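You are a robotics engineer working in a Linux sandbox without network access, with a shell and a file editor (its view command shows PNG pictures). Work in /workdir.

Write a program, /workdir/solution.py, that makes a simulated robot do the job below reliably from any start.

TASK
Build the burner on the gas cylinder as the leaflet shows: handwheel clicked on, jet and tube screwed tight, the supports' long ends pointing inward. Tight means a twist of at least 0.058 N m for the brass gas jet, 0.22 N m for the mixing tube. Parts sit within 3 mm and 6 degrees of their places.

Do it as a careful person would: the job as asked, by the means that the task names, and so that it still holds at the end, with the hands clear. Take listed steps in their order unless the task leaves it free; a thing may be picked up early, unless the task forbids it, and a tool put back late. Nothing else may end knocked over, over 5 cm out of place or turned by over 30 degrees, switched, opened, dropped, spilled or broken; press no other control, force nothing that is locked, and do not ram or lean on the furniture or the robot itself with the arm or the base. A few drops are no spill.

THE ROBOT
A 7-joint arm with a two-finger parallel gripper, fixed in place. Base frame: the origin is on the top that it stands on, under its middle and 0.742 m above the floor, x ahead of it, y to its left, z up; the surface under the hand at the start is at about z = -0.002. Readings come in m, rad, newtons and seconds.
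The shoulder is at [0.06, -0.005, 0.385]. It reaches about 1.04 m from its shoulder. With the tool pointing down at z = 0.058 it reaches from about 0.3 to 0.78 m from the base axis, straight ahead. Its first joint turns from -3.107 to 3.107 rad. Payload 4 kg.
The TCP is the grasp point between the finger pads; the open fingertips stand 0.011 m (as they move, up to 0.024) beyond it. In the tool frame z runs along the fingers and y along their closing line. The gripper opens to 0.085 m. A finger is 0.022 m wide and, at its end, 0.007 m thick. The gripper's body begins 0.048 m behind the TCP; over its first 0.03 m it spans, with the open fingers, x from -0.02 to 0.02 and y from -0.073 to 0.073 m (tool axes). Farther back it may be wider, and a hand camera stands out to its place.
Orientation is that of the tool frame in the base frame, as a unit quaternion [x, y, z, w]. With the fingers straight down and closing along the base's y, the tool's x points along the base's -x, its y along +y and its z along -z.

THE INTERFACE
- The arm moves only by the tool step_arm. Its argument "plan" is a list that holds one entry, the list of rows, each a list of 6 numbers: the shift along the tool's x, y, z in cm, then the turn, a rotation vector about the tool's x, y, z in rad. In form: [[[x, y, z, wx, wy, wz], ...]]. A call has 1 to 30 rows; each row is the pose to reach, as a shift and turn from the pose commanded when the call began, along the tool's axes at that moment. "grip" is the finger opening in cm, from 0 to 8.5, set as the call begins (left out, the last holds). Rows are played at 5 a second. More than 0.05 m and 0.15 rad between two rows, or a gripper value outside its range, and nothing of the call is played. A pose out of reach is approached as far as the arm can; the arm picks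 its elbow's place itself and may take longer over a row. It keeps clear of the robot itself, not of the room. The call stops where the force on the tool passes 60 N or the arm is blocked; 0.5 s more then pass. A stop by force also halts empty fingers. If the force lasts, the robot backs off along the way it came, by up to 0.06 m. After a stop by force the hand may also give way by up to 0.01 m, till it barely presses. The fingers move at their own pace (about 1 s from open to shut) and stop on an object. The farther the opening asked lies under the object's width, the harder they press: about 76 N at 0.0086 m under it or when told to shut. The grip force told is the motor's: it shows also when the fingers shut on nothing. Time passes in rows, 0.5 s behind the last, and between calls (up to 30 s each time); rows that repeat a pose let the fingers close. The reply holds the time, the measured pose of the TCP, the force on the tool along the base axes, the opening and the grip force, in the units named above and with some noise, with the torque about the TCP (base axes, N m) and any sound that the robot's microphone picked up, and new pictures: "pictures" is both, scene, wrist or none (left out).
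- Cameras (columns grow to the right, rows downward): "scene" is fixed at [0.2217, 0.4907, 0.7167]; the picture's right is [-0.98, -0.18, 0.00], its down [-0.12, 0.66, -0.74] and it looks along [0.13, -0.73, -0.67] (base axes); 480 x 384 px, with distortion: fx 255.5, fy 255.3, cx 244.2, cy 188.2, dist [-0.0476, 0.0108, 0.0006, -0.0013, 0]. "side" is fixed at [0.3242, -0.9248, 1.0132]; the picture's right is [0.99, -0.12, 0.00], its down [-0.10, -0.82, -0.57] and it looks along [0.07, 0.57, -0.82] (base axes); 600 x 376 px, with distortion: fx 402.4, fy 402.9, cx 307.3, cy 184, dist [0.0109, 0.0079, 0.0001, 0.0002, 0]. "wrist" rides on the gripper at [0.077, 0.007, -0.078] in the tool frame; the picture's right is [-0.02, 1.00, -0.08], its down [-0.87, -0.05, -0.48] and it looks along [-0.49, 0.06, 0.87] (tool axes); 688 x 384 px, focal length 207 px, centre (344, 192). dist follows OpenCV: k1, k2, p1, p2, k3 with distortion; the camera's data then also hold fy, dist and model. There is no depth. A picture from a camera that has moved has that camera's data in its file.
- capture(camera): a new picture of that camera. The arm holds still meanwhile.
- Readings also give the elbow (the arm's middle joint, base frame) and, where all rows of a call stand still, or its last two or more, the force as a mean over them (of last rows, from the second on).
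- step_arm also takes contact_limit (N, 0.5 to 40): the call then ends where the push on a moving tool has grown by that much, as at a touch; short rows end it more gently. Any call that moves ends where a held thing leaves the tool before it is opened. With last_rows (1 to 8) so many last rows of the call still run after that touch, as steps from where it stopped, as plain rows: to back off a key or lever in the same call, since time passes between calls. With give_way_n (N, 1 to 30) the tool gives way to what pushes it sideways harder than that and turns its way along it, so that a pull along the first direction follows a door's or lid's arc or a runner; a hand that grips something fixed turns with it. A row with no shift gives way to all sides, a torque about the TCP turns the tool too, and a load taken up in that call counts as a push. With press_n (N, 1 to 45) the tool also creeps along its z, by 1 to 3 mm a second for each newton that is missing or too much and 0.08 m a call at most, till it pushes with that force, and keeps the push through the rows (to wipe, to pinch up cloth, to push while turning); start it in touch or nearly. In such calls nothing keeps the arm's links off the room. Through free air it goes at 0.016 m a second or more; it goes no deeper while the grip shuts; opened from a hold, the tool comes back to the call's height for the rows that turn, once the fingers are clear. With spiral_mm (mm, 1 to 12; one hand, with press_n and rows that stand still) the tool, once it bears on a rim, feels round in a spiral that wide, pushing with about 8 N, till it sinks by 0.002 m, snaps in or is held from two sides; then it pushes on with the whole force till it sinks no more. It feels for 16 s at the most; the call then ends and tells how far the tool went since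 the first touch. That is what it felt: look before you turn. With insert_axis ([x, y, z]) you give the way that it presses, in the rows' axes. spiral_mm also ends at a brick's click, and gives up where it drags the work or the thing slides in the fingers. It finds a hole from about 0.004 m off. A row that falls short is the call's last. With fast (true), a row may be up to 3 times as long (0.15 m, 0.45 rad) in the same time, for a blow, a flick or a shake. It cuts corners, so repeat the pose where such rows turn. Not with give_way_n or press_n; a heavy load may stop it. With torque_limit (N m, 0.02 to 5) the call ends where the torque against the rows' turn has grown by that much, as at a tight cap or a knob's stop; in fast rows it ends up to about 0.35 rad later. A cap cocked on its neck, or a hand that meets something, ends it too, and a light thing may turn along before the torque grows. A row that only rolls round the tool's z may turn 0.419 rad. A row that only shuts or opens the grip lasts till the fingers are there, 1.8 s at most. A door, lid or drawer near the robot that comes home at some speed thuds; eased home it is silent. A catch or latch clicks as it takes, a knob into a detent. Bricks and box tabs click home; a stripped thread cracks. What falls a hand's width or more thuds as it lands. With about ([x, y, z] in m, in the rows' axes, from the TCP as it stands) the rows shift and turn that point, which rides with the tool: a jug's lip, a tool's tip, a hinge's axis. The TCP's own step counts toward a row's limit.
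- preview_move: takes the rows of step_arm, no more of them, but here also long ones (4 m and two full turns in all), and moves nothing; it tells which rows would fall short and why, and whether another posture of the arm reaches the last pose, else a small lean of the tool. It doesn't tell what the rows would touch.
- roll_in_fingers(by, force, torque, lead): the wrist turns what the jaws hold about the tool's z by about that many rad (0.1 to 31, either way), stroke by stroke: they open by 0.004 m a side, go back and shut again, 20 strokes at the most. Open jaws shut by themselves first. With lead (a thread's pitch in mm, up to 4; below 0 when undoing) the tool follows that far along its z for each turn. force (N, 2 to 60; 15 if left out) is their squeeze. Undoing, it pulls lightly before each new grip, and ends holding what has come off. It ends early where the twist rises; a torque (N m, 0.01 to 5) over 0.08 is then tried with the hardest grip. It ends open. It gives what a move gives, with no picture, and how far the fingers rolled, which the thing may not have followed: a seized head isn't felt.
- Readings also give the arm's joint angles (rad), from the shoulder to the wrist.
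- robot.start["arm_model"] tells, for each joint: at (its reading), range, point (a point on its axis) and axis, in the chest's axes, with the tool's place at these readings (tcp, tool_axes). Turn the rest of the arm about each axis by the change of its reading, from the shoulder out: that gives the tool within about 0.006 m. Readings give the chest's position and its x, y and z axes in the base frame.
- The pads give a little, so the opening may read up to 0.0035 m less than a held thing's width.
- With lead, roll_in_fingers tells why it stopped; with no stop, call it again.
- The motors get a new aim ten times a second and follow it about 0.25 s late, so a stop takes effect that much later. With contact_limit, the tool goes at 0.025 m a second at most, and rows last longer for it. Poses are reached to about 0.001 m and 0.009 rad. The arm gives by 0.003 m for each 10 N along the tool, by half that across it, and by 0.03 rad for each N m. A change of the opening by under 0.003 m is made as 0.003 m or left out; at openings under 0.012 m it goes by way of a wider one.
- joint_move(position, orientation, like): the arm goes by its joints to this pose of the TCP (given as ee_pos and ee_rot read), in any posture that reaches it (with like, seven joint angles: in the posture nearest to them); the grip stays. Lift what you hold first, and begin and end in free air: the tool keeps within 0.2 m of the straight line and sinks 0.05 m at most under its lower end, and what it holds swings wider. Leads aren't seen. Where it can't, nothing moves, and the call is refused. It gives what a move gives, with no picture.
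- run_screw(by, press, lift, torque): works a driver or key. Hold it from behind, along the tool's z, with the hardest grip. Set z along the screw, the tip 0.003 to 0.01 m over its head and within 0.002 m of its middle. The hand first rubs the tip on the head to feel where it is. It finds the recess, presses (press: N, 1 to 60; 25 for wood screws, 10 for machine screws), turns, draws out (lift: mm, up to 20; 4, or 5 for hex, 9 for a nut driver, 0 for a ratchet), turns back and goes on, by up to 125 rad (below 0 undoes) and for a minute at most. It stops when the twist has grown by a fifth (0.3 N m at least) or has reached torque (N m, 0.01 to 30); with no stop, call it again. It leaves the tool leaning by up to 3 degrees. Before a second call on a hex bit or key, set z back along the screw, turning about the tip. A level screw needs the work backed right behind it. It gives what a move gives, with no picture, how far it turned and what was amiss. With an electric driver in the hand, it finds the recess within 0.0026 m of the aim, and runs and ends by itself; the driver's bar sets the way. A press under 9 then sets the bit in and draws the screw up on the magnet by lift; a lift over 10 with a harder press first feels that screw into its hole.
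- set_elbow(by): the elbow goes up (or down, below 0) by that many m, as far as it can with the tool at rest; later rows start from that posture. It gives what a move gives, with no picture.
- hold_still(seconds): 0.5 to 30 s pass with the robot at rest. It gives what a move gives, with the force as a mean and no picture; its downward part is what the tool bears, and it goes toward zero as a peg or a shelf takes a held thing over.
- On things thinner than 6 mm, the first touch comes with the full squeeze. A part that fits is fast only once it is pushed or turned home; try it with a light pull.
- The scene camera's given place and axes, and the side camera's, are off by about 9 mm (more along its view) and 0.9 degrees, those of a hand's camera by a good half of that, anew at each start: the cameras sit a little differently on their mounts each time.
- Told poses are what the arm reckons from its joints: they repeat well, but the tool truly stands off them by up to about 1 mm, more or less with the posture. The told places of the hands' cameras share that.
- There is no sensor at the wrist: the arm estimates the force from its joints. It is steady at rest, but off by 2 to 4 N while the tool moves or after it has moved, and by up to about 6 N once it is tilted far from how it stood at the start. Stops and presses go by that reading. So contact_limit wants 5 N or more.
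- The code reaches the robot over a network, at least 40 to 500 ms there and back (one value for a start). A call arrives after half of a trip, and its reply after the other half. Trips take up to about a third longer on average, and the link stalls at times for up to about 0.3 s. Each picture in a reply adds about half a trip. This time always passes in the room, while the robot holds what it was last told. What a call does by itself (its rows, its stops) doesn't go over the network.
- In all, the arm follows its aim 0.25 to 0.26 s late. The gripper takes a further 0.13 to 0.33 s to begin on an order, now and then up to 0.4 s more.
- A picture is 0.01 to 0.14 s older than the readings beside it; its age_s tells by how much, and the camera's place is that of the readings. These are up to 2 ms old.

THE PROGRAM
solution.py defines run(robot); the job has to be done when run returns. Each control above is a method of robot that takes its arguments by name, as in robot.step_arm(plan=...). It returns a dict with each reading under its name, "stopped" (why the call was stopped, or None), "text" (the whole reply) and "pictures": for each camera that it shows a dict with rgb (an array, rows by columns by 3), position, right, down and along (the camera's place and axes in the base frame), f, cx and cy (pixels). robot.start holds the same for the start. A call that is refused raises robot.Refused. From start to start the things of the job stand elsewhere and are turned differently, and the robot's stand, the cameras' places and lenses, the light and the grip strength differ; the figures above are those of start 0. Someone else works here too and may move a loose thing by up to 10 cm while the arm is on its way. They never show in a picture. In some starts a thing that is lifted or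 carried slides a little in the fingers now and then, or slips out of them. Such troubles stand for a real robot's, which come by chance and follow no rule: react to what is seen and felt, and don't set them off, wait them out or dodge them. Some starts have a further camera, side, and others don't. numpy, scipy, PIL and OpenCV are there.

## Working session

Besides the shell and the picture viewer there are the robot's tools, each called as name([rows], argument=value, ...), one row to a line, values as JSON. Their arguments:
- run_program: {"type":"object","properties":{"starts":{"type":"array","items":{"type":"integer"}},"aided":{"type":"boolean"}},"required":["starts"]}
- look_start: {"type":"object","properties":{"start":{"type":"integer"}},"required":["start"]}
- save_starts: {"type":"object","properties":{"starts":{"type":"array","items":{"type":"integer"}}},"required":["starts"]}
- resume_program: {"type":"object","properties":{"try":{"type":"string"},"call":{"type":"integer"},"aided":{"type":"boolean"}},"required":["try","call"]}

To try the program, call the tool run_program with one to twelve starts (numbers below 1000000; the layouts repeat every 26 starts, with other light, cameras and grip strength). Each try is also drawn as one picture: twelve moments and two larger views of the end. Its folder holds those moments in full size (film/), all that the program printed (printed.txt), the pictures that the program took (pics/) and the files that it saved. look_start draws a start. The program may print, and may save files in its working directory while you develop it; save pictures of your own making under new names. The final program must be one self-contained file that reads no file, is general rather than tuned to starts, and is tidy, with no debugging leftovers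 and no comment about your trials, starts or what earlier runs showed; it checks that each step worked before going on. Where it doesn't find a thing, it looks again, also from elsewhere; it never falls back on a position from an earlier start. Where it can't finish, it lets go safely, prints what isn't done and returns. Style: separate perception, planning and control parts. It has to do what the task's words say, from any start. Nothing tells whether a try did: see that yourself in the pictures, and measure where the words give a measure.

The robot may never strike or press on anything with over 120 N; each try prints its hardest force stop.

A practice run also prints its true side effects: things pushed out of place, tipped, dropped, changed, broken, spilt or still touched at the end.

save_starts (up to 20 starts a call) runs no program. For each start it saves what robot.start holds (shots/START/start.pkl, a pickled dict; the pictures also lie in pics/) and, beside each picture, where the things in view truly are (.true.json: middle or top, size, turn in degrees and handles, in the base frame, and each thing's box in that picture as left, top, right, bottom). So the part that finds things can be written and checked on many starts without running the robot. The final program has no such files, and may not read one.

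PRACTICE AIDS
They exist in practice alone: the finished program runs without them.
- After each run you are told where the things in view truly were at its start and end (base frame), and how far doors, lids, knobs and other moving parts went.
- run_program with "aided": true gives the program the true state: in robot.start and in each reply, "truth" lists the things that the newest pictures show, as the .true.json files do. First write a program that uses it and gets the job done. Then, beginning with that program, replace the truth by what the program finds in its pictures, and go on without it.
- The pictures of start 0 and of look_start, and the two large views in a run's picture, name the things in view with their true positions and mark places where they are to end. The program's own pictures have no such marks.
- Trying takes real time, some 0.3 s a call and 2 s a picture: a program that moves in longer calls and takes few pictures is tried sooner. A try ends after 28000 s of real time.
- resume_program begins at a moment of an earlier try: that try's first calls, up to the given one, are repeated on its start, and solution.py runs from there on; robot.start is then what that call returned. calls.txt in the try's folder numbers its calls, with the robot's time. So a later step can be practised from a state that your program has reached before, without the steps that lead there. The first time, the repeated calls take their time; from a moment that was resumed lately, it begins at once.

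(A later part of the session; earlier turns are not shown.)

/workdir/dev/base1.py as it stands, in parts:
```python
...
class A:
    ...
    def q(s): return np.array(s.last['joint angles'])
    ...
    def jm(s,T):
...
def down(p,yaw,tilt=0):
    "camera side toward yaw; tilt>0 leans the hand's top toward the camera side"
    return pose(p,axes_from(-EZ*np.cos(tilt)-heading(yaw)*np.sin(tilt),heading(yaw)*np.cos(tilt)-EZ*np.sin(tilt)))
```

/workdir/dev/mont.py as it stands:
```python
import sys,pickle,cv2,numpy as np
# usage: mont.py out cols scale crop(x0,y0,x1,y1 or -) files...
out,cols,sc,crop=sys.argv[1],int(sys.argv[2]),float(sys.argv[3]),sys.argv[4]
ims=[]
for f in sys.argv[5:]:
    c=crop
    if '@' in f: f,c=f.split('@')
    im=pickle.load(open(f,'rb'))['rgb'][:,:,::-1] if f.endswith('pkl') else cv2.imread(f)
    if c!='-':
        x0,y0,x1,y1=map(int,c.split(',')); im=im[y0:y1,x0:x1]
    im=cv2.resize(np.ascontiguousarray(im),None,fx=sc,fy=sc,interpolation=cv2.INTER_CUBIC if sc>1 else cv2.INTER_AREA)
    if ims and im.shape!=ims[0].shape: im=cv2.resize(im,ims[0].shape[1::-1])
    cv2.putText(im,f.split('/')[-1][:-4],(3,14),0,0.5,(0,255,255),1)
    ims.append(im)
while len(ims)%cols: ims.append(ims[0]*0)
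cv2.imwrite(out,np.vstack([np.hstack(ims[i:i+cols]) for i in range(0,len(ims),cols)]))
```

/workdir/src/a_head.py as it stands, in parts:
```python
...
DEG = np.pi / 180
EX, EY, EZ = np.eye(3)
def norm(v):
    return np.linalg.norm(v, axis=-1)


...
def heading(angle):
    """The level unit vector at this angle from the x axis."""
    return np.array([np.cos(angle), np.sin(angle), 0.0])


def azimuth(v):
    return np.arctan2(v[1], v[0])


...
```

View /workdir/dev/v.png

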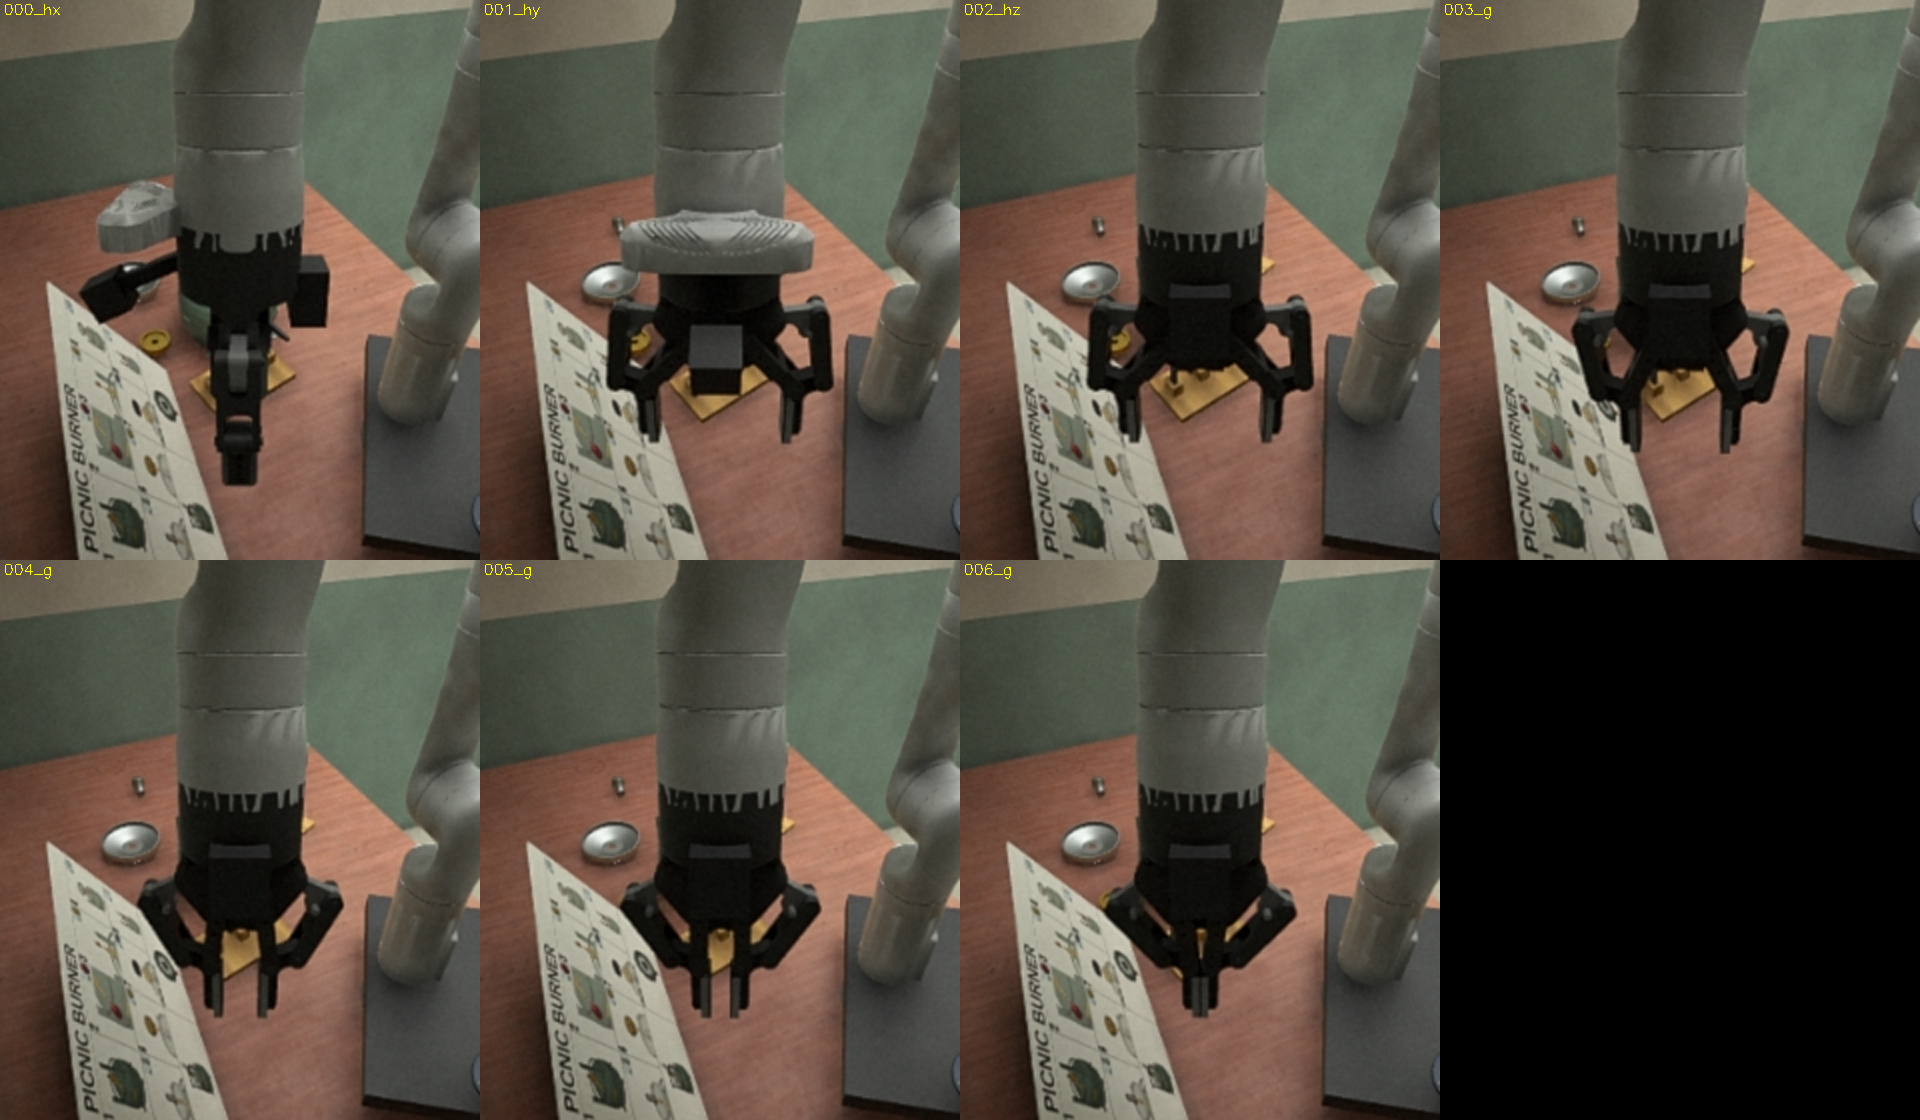

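View /workdir/dev/v2.png

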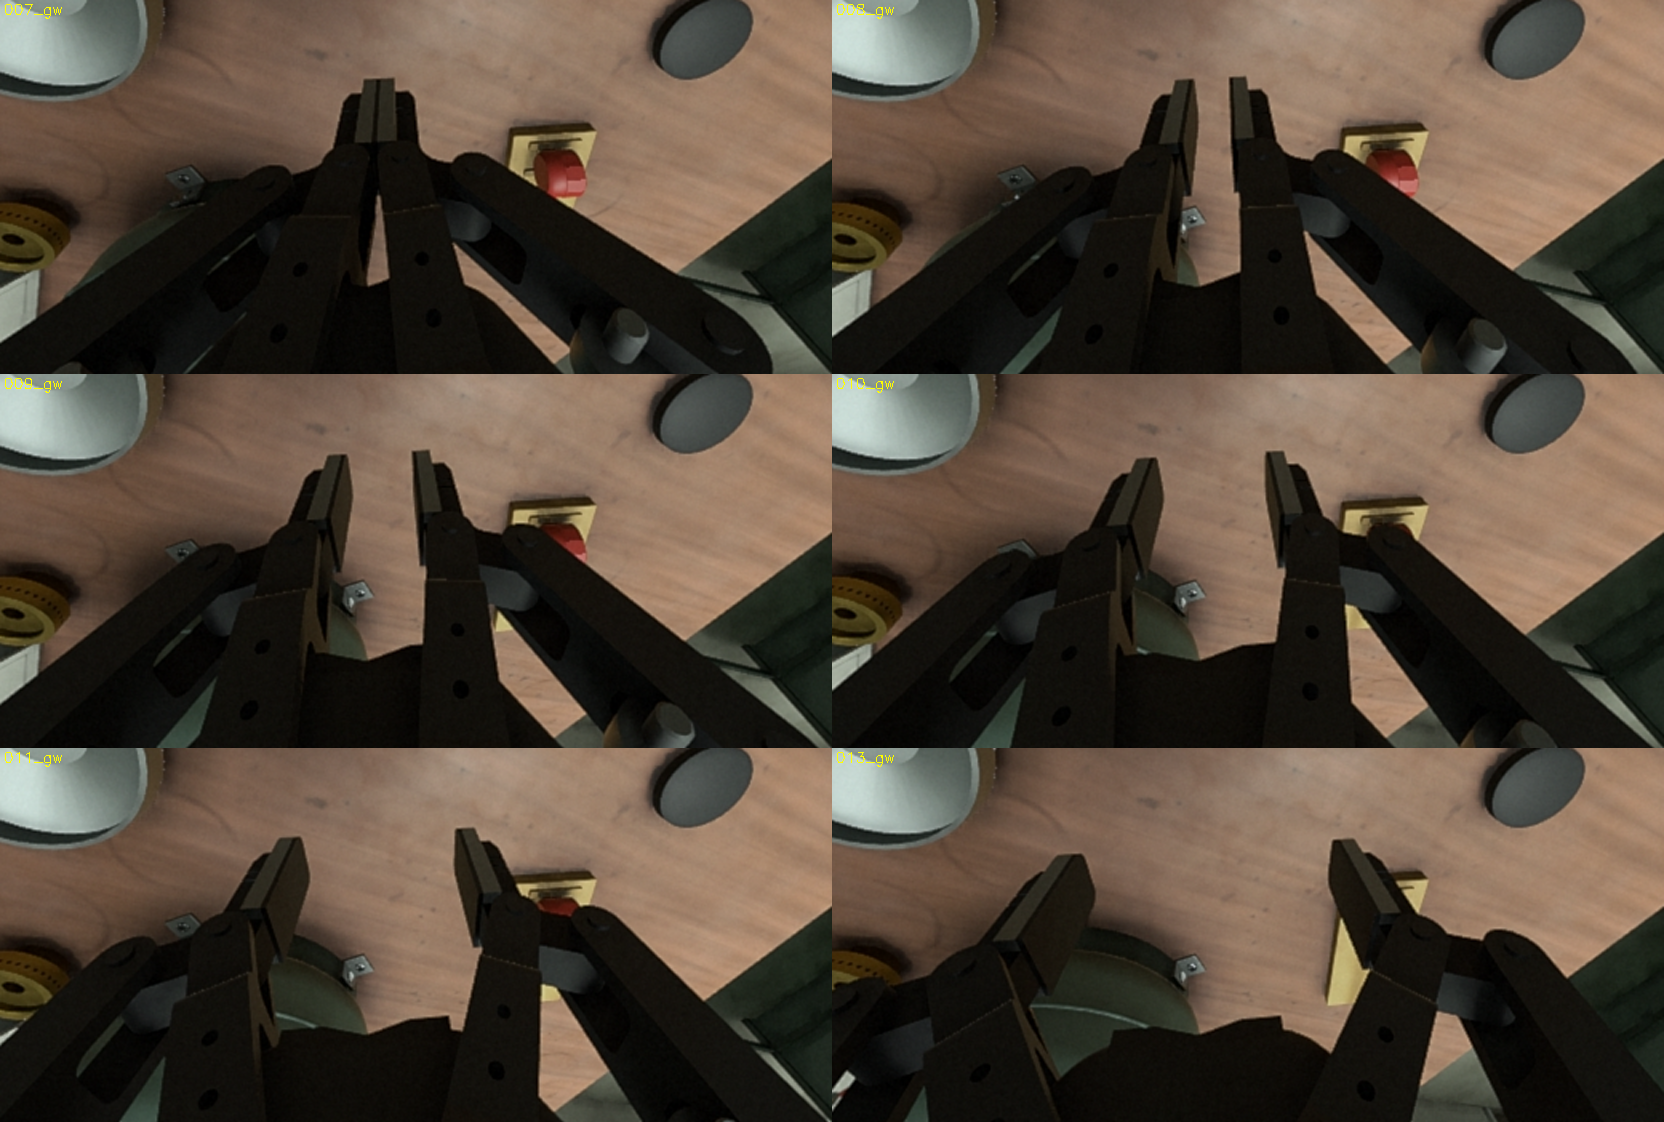

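```bash
cd /workdir/runs/006_start0; python3 ../../dev/mont.py ../../dev/v.png 3 1.6 130,0,530,270 02[0-1]_valve.pkl 026_valve.pkl 029_sup.pkl 030_sup.pkl 031_sup.pkl 038_shield.pkl 040_cap.pkl 043_tube.pkl
```

```text
(no output)
```

View /workdir/dev/v.png

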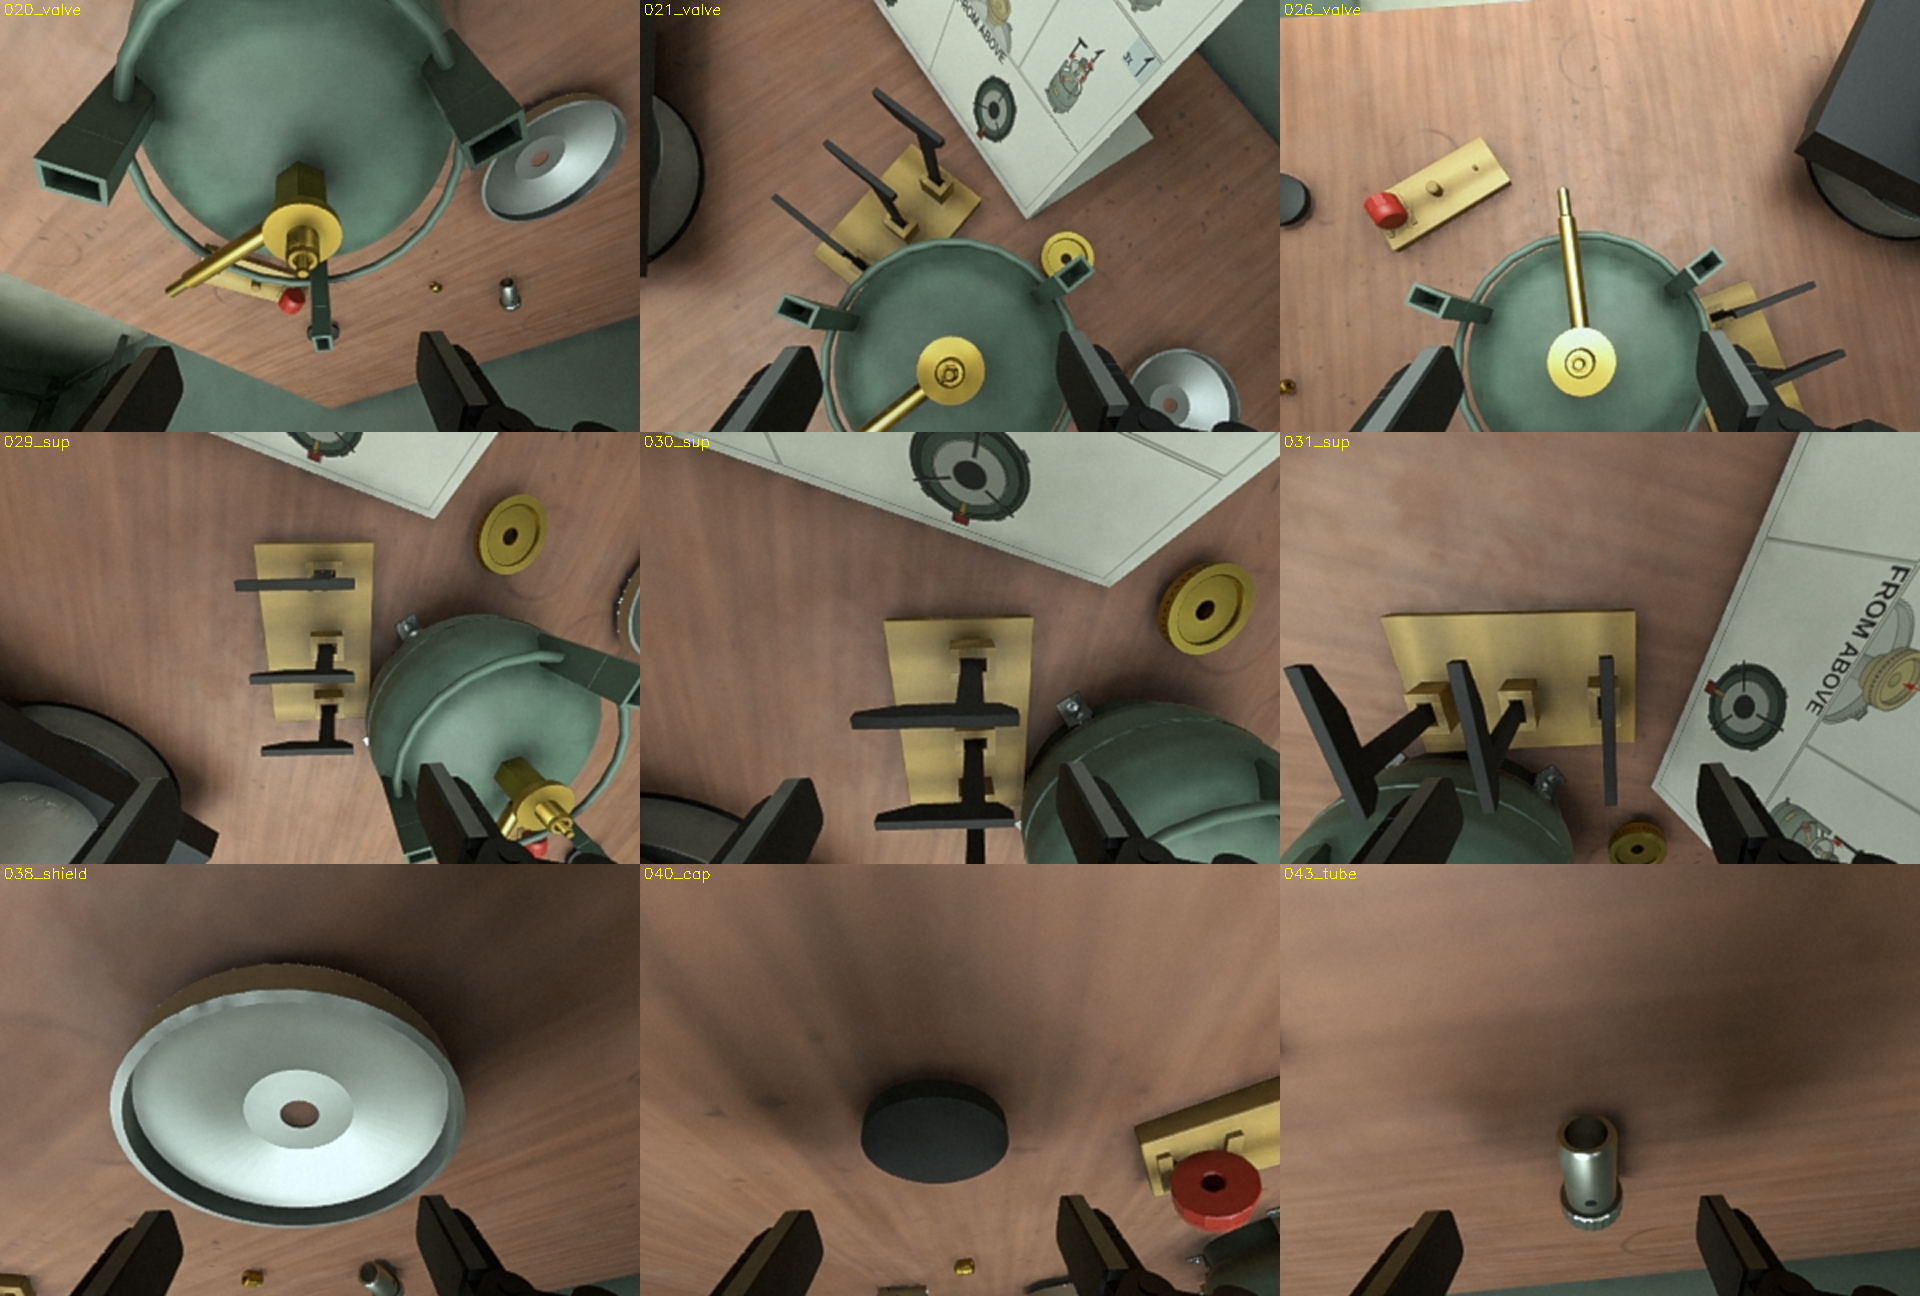

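```bash
cd /workdir; cat src/a_head.py src/k_kin.py dev/base1.py | grep -v "print('jm dt" > solution.py; cat >> solution.py <<'E'
def run(robot):
    a=A(robot)
    tr={}
    def snap(n):
        w=a.snap(n)
        for t in w['truth'] or []: tr[t['name']]=np.array(t['centre'])
    snap('pan')
    sg=-np.sign(a.q[6])
    for k in range(3):
        a.last=robot.step_arm(plan=[[[0,0,0,0,0,float(-sg*np.pi/2*i/4)] for i in (1,2,3,4,4)]])
        snap('pan')
    pts=np.array([tr[k] for k in ('wind shield','brass burner head','black burner cap','red handwheel','brass gas jet','mixing tube') if k in tr])
    c=pts.mean(0)
    for t in (tr.get('pan support',c),tr.get('brass gas jet',c),tr.get('mixing tube',c),c):
        az=azimuth(t); r=np.clip(norm(t[:2])-0.1,0.33,0.62)
        a.jm(down(heading(az)*r+EZ*0.33,az,-20*DEG if r>0.4 else 0)); snap('mid')
E
```

```text
(no output)
```

run_program(starts=[27,28,29,30,31,32,33,34,35,36,37,38], aided=true)

```text
start 27: the program ran to its end; ended at 26 s after 15 calls; force stops 0; side effects: none; picture: runs/007_start27/film.png
truly, at the start (base frame, m): wind shield middle [0.328, 0.254, 0.011], turned -52.0 degrees; brass burner head middle [0.361, -0.1, 0.012], turned -51.0 degrees; black burner cap middle [0.502, -0.103, 0.007], turned 29.0 degrees; pan support middle [0.554, 0.493, 0.063], turned -142.0 degrees; pan support middle [0.589, 0.449, 0.063], turned -142.0 degrees; pan support middle [0.623, 0.405, 0.063], turned -142.0 degrees; red handwheel middle [0.369, 0.007, 0.025], turned 62.0 degrees; brass gas jet middle [0.494, -0.032, 0.006], turned -113.0 degrees; mixing tube middle [0.472, 0.308, 0.012], turned 9.0 degrees
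truly, at the end (base frame, m): wind shield middle [0.328, 0.254, 0.011], turned -52.0 degrees; brass burner head middle [0.361, -0.1, 0.012], turned -51.0 degrees; black burner cap middle [0.502, -0.103, 0.007], turned 29.0 degrees; pan support middle [0.554, 0.493, 0.063], turned -142.0 degrees; pan support middle [0.589, 0.449, 0.063], turned -142.0 degrees; pan support middle [0.623, 0.405, 0.063], turned -142.0 degrees; red handwheel middle [0.369, 0.007, 0.025], turned 62.0 degrees; brass gas jet middle [0.494, -0.032, 0.006], turned -113.0 degrees; mixing tube middle [0.472, 0.308, 0.012], turned 9.0 degrees; parts board middle [0.381, 0.057, 0.011], turned -119.0 degrees

start 28: the program ran to its end; ended at 21 s after 15 calls; force stops 0; side effects: none; picture: runs/007_start28/film.png
truly, at the start (base frame, m): wind shield middle [0.31, 0.019, 0.005], turned 3.0 degrees; brass burner head middle [0.176, -0.327, 0.006], turned -17.0 degrees; black burner cap middle [0.205, -0.189, 0.0], turned 91.0 degrees; pan support middle [0.41, -0.668, 0.059], turned 92.0 degrees; pan support middle [0.352, -0.671, 0.059], turned 92.0 degrees; pan support middle [0.293, -0.673, 0.059], turned 92.0 degrees; red handwheel middle [0.548, -0.248, 0.019], turned -83.0 degrees; brass gas jet middle [0.446, -0.298, -0.001], turned 33.0 degrees; mixing tube middle [0.486, -0.119, 0.006], turned -125.0 degrees
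truly, at the end (base frame, m): wind shield middle [0.31, 0.019, 0.005], turned 3.0 degrees; brass burner head middle [0.176, -0.327, 0.006], turned -17.0 degrees; black burner cap middle [0.205, -0.189, 0.0], turned 91.0 degrees; pan support middle [0.41, -0.668, 0.059], turned 92.0 degrees; pan support middle [0.352, -0.671, 0.059], turned 92.0 degrees; pan support middle [0.293, -0.673, 0.059], turned 92.0 degrees; red handwheel middle [0.548, -0.248, 0.019], turned -83.0 degrees; brass gas jet middle [0.446, -0.298, -0.001], turned 33.0 degrees; mixing tube middle [0.486, -0.119, 0.006], turned -125.0 degrees; parts board middle [0.546, -0.3, 0.005], turned 99.0 degrees

start 29: the program ran to its end; ended at 23 s after 15 calls; force stops 0; side effects: none; picture: runs/007_start29/film.png
truly, at the start (base frame, m): wind shield middle [0.374, 0.484, 0.006], turned 163.0 degrees; brass burner head middle [0.56, 0.316, 0.007], turned 143.0 degrees; black burner cap middle [0.644, 0.517, 0.001], turned -140.0 degrees; pan support middle [-0.004, 0.292, 0.061], turned -11.0 degrees; pan support middle [0.006, 0.35, 0.061], turned -11.0 degrees; pan support middle [0.017, 0.409, 0.061], turned -11.0 degrees; red handwheel middle [0.467, 0.218, 0.021], turned 166.0 degrees; brass gas jet middle [0.589, 0.194, 0.0], turned -146.0 degrees; mixing tube middle [0.63, 0.371, 0.007], turned 18.0 degrees; parts board middle [0.415, 0.23, 0.006], turned -14.0 degrees
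truly, at the end (base frame, m): wind shield middle [0.374, 0.484, 0.006], turned 163.0 degrees; brass burner head middle [0.56, 0.316, 0.007], turned 143.0 degrees; black burner cap middle [0.644, 0.517, 0.001], turned -140.0 degrees; pan support middle [-0.004, 0.292, 0.061], turned -11.0 degrees; pan support middle [0.006, 0.35, 0.061], turned -11.0 degrees; pan support middle [0.017, 0.409, 0.061], turned -11.0 degrees; red handwheel middle [0.467, 0.218, 0.021], turned 166.0 degrees; brass gas jet middle [0.589, 0.194, 0.0], turned -146.0 degrees; mixing tube middle [0.63, 0.371, 0.007], turned 18.0 degrees; parts board middle [0.415, 0.23, 0.006], turned -14.0 degrees

start 30: the program ran to its end; ended at 22 s after 15 calls; force stops 0; side effects: none; picture: runs/007_start30/film.png
truly, at the start (base frame, m): wind shield middle [0.652, 0.013, 0.007], turned -122.0 degrees; brass burner head middle [0.486, -0.259, 0.008], turned -165.0 degrees; black burner cap middle [0.903, -0.166, 0.003], turned -14.0 degrees; pan support middle [0.288, -0.008, 0.059], turned -35.0 degrees; pan support middle [0.32, 0.038, 0.059], turned -35.0 degrees; pan support middle [0.352, 0.084, 0.059], turned -35.0 degrees; red handwheel middle [0.446, -0.391, 0.022], turned 117.0 degrees; brass gas jet middle [0.406, -0.408, 0.002], turned -2.0 degrees; mixing tube middle [0.279, -0.205, 0.008], turned -34.0 degrees; leaflet middle [0.355, 0.254, 0.123], turned -30.0 degrees
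truly, at the end (base frame, m): wind shield middle [0.652, 0.013, 0.007], turned -122.0 degrees; brass burner head middle [0.486, -0.259, 0.008], turned -165.0 degrees; black burner cap middle [0.903, -0.166, 0.003], turned -14.0 degrees; pan support middle [0.288, -0.008, 0.059], turned -35.0 degrees; pan support middle [0.32, 0.038, 0.059], turned -35.0 degrees; pan support middle [0.352, 0.084, 0.059], turned -35.0 degrees; red handwheel middle [0.446, -0.391, 0.022], turned 117.0 degrees; brass gas jet middle [0.406, -0.408, 0.002], turned -2.0 degrees; mixing tube middle [0.279, -0.205, 0.008], turned -34.0 degrees; parts board middle [0.437, -0.341, 0.007], turned -66.0 degrees; slotted block middle [0.328, 0.033, 0.014], turned -35.0 degrees

start 31: the program ran to its end; ended at 21 s after 15 calls; force stops 0; side effects: none; picture: runs/007_start31/film.png
truly, at the start (base frame, m): wind shield middle [0.674, -0.575, 0.007], turned 135.0 degrees; brass burner head middle [0.389, -0.639, 0.008], turned -44.0 degrees; black burner cap middle [0.655, -0.332, 0.002], turned -42.0 degrees; pan support middle [0.219, -0.17, 0.062], turned -61.0 degrees; pan support middle [0.271, -0.141, 0.062], turned -61.0 degrees; pan support middle [0.323, -0.112, 0.062], turned -61.0 degrees; red handwheel middle [0.584, -0.509, 0.022], turned 129.0 degrees; brass gas jet middle [0.744, -0.463, 0.001], turned 46.0 degrees; mixing tube middle [0.566, -0.308, 0.008], turned -103.0 degrees; leaflet middle [0.465, 0.018, 0.131], turned -58.0 degrees
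truly, at the end (base frame, m): wind shield middle [0.674, -0.575, 0.007], turned 135.0 degrees; brass burner head middle [0.389, -0.639, 0.008], turned -44.0 degrees; black burner cap middle [0.655, -0.332, 0.002], turned -42.0 degrees; pan support middle [0.219, -0.17, 0.062], turned -61.0 degrees; pan support middle [0.271, -0.141, 0.062], turned -61.0 degrees; pan support middle [0.323, -0.112, 0.062], turned -61.0 degrees; red handwheel middle [0.584, -0.509, 0.022], turned 129.0 degrees; brass gas jet middle [0.744, -0.463, 0.001], turned 46.0 degrees; mixing tube middle [0.566, -0.308, 0.008], turned -103.0 degrees; parts board middle [0.55, -0.467, 0.007], turned -51.0 degrees

start 32: the program ran to its end; ended at 25 s after 15 calls; force stops 0; side effects: none; picture: runs/007_start32/film.png
truly, at the start (base frame, m): wind shield middle [0.431, 0.55, 0.005], turned -42.0 degrees; brass burner head middle [0.782, 0.312, 0.006], turned 169.0 degrees; black burner cap middle [0.497, -0.047, 0.0], turned 104.0 degrees; pan support middle [0.188, 0.141, 0.056], turned -10.0 degrees; pan support middle [0.198, 0.196, 0.056], turned -10.0 degrees; pan support middle [0.207, 0.251, 0.056], turned -10.0 degrees; red handwheel middle [0.636, 0.27, 0.019], turned 179.0 degrees; brass gas jet middle [0.671, 0.015, -0.001], turned 150.0 degrees; mixing tube middle [0.801, 0.413, 0.005], turned 170.0 degrees
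truly, at the end (base frame, m): wind shield middle [0.431, 0.55, 0.005], turned -42.0 degrees; brass burner head middle [0.782, 0.312, 0.006], turned 169.0 degrees; black burner cap middle [0.497, -0.047, 0.0], turned 104.0 degrees; pan support middle [0.188, 0.141, 0.056], turned -10.0 degrees; pan support middle [0.198, 0.196, 0.056], turned -10.0 degrees; pan support middle [0.207, 0.251, 0.056], turned -10.0 degrees; red handwheel middle [0.636, 0.27, 0.019], turned 179.0 degrees; brass gas jet middle [0.671, 0.015, -0.001], turned 150.0 degrees; mixing tube middle [0.801, 0.413, 0.005], turned 170.0 degrees; parts board middle [0.586, 0.271, 0.005], turned -1.0 degrees

start 33: the program ran to its end; ended at 22 s after 15 calls; force stops 0; side effects: none; picture: runs/007_start33/film.png
truly, at the start (base frame, m): wind shield middle [0.225, -0.251, 0.004], turned 101.0 degrees; brass burner head middle [0.387, -0.309, 0.005], turned -60.0 degrees; black burner cap middle [0.315, -0.014, 0.0], turned -80.0 degrees; pan support middle [0.505, -0.708, 0.056], turned 56.0 degrees; pan support middle [0.458, -0.677, 0.056], turned 56.0 degrees; pan support middle [0.412, -0.646, 0.056], turned 56.0 degrees; red handwheel middle [0.407, -0.105, 0.018], turned -50.0 degrees; brass gas jet middle [0.52, -0.257, -0.001], turned 135.0 degrees; mixing tube middle [0.491, -0.38, 0.005], turned 55.0 degrees
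truly, at the end (base frame, m): wind shield middle [0.225, -0.251, 0.004], turned 101.0 degrees; brass burner head middle [0.387, -0.309, 0.005], turned -60.0 degrees; black burner cap middle [0.315, -0.014, 0.0], turned -80.0 degrees; pan support middle [0.505, -0.708, 0.056], turned 56.0 degrees; pan support middle [0.458, -0.677, 0.056], turned 56.0 degrees; pan support middle [0.412, -0.646, 0.056], turned 56.0 degrees; red handwheel middle [0.407, -0.105, 0.018], turned -50.0 degrees; brass gas jet middle [0.52, -0.257, -0.001], turned 135.0 degrees; mixing tube middle [0.491, -0.38, 0.005], turned 55.0 degrees; parts board middle [0.44, -0.141, 0.004], turned 130.0 degrees

start 34: the program ran to its end; ended at 22 s after 15 calls; force stops 0; side effects: none; picture: runs/007_start34/film.png
truly, at the start (base frame, m): wind shield middle [0.537, 0.114, 0.012], turned -148.0 degrees; brass burner head middle [0.196, -0.262, 0.013], turned 11.0 degrees; black burner cap middle [0.505, -0.211, 0.007], turned -82.0 degrees; pan support middle [0.149, 0.393, 0.066], turned -85.0 degrees; pan support middle [0.208, 0.398, 0.066], turned -85.0 degrees; pan support middle [0.267, 0.404, 0.067], turned -85.0 degrees; red handwheel middle [0.242, -0.161, 0.027], turned -65.0 degrees; brass gas jet middle [0.161, -0.002, 0.006], turned -34.0 degrees; mixing tube middle [0.329, -0.057, 0.013], turned 151.0 degrees
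truly, at the end (base frame, m): wind shield middle [0.537, 0.114, 0.012], turned -148.0 degrees; brass burner head middle [0.196, -0.262, 0.013], turned 11.0 degrees; black burner cap middle [0.505, -0.211, 0.007], turned -82.0 degrees; pan support middle [0.149, 0.393, 0.066], turned -85.0 degrees; pan support middle [0.208, 0.398, 0.066], turned -85.0 degrees; pan support middle [0.267, 0.404, 0.067], turned -85.0 degrees; red handwheel middle [0.242, -0.161, 0.027], turned -65.0 degrees; brass gas jet middle [0.161, -0.002, 0.006], turned -34.0 degrees; mixing tube middle [0.329, -0.057, 0.013], turned 151.0 degrees; parts board middle [0.215, -0.116, 0.012], turned -59.0 degrees

start 35: the program ran to its end; ended at 20 s after 15 calls; force stops 0; side effects: none; picture: runs/007_start35/film.png
truly, at the start (base frame, m): wind shield middle [0.31, 0.06, 0.009], turned 163.0 degrees; brass burner head middle [0.373, 0.216, 0.01], turned -61.0 degrees; black burner cap middle [0.109, 0.267, 0.004], turned 99.0 degrees; pan support middle [0.597, -0.355, 0.063], turned 105.0 degrees; pan support middle [0.54, -0.37, 0.063], turned 105.0 degrees; pan support middle [0.484, -0.385, 0.063], turned 105.0 degrees; red handwheel middle [0.563, 0.186, 0.024], turned -115.0 degrees; brass gas jet middle [0.483, -0.048, 0.003], turned -179.0 degrees; mixing tube middle [0.235, 0.286, 0.01], turned 1.0 degrees; slotted block middle [0.538, -0.36, 0.016], turned 105.0 degrees
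truly, at the end (base frame, m): wind shield middle [0.31, 0.06, 0.009], turned 163.0 degrees; brass burner head middle [0.373, 0.216, 0.01], turned -61.0 degrees; black burner cap middle [0.109, 0.267, 0.004], turned 99.0 degrees; pan support middle [0.597, -0.355, 0.063], turned 105.0 degrees; pan support middle [0.54, -0.37, 0.063], turned 105.0 degrees; pan support middle [0.484, -0.385, 0.063], turned 105.0 degrees; red handwheel middle [0.563, 0.186, 0.024], turned -115.0 degrees; brass gas jet middle [0.483, -0.048, 0.003], turned -179.0 degrees; mixing tube middle [0.235, 0.286, 0.01], turned 1.0 degrees; parts board middle [0.541, 0.138, 0.009], turned 65.0 degrees

start 36: the program ran to its end; ended at 23 s after 15 calls; force stops 0; side effects: none; picture: runs/007_start36/film.png
truly, at the start (base frame, m): wind shield middle [0.46, -0.379, 0.01], turned -165.0 degrees; brass burner head middle [0.56, -0.587, 0.011], turned -69.0 degrees; black burner cap middle [0.298, -0.514, 0.006], turned -20.0 degrees; pan support middle [0.289, -0.085, 0.062], turned -78.0 degrees; pan support middle [0.344, -0.073, 0.062], turned -78.0 degrees; pan support middle [0.4, -0.073, 0.062], turned 93.0 degrees; red handwheel middle [0.127, -0.56, 0.025], turned 84.0 degrees; brass gas jet middle [0.154, -0.408, 0.005], turned 77.0 degrees; mixing tube middle [0.313, -0.621, 0.011], turned 158.0 degrees; parts board middle [0.133, -0.511, 0.01], turned -100.0 degrees
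truly, at the end (base frame, m): wind shield middle [0.46, -0.379, 0.01], turned -165.0 degrees; brass burner head middle [0.56, -0.587, 0.011], turned -69.0 degrees; black burner cap middle [0.298, -0.514, 0.006], turned -20.0 degrees; pan support middle [0.289, -0.085, 0.062], turned -78.0 degrees; pan support middle [0.344, -0.073, 0.062], turned -78.0 degrees; pan support middle [0.4, -0.073, 0.062], turned 93.0 degrees; red handwheel middle [0.127, -0.56, 0.025], turned 84.0 degrees; brass gas jet middle [0.154, -0.408, 0.005], turned 77.0 degrees; mixing tube middle [0.313, -0.621, 0.011], turned 158.0 degrees; parts board middle [0.133, -0.511, 0.01], turned -100.0 degrees

start 37: the program ran to its end; ended at 21 s after 15 calls; force stops 0; side effects: none; picture: runs/007_start37/film.png
truly, at the start (base frame, m): wind shield middle [0.667, -0.097, 0.007], turned -8.0 degrees; brass burner head middle [0.408, -0.317, 0.008], turned 74.0 degrees; black burner cap middle [0.857, -0.34, 0.003], turned -169.0 degrees; pan support middle [0.378, 0.039, 0.059], turned -31.0 degrees; pan support middle [0.407, 0.087, 0.059], turned -31.0 degrees; pan support middle [0.437, 0.135, 0.059], turned -31.0 degrees; red handwheel middle [0.653, -0.393, 0.021], turned -53.0 degrees; brass gas jet middle [0.541, -0.4, 0.001], turned -79.0 degrees; mixing tube middle [0.361, -0.153, 0.008], turned -6.0 degrees
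truly, at the end (base frame, m): wind shield middle [0.667, -0.097, 0.007], turned -8.0 degrees; brass burner head middle [0.408, -0.317, 0.008], turned 74.0 degrees; black burner cap middle [0.857, -0.34, 0.003], turned -169.0 degrees; pan support middle [0.378, 0.039, 0.059], turned -31.0 degrees; pan support middle [0.407, 0.087, 0.059], turned -31.0 degrees; pan support middle [0.437, 0.135, 0.059], turned -31.0 degrees; red handwheel middle [0.653, -0.393, 0.021], turned -53.0 degrees; brass gas jet middle [0.541, -0.4, 0.001], turned -79.0 degrees; mixing tube middle [0.361, -0.153, 0.008], turned -6.0 degrees; parts board middle [0.619, -0.357, 0.007], turned -46.0 degrees

start 38: the program ran to its end; ended at 19 s after 15 calls; force stops 0; side effects: none; picture: runs/007_start38/film.png
truly, at the start (base frame, m): wind shield middle [0.574, 0.419, 0.011], turned 13.0 degrees; brass burner head middle [0.933, 0.173, 0.012], turned -144.0 degrees; black burner cap middle [0.897, 0.059, 0.007], turned -127.0 degrees; pan support middle [0.294, 0.017, 0.062], turned 23.0 degrees; pan support middle [0.273, 0.068, 0.062], turned 23.0 degrees; pan support middle [0.251, 0.119, 0.062], turned 23.0 degrees; red handwheel middle [0.709, -0.001, 0.025], turned 153.0 degrees; brass gas jet middle [0.84, 0.279, 0.005], turned 151.0 degrees; mixing tube middle [0.638, 0.042, 0.023], turned 137.0 degrees
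truly, at the end (base frame, m): wind shield middle [0.574, 0.419, 0.011], turned 13.0 degrees; brass burner head middle [0.933, 0.173, 0.012], turned -144.0 degrees; black burner cap middle [0.897, 0.059, 0.007], turned -127.0 degrees; pan support middle [0.294, 0.017, 0.062], turned 23.0 degrees; pan support middle [0.273, 0.068, 0.062], turned 23.0 degrees; pan support middle [0.251, 0.119, 0.062], turned 23.0 degrees; red handwheel middle [0.709, -0.001, 0.025], turned 153.0 degrees; brass gas jet middle [0.84, 0.279, 0.005], turned 151.0 degrees; mixing tube middle [0.638, 0.042, 0.023], turned 137.0 degrees; parts board middle [0.664, 0.021, 0.011], turned -27.0 degrees
```

```bash
ls /workdir/runs
```

```text
002_start1
004_start0
005_start0
006_start0
007_start27
007_start28
007_start29
007_start30
007_start31
007_start32
007_start33
007_start34
007_start35
007_start36
007_start37
007_start38
```

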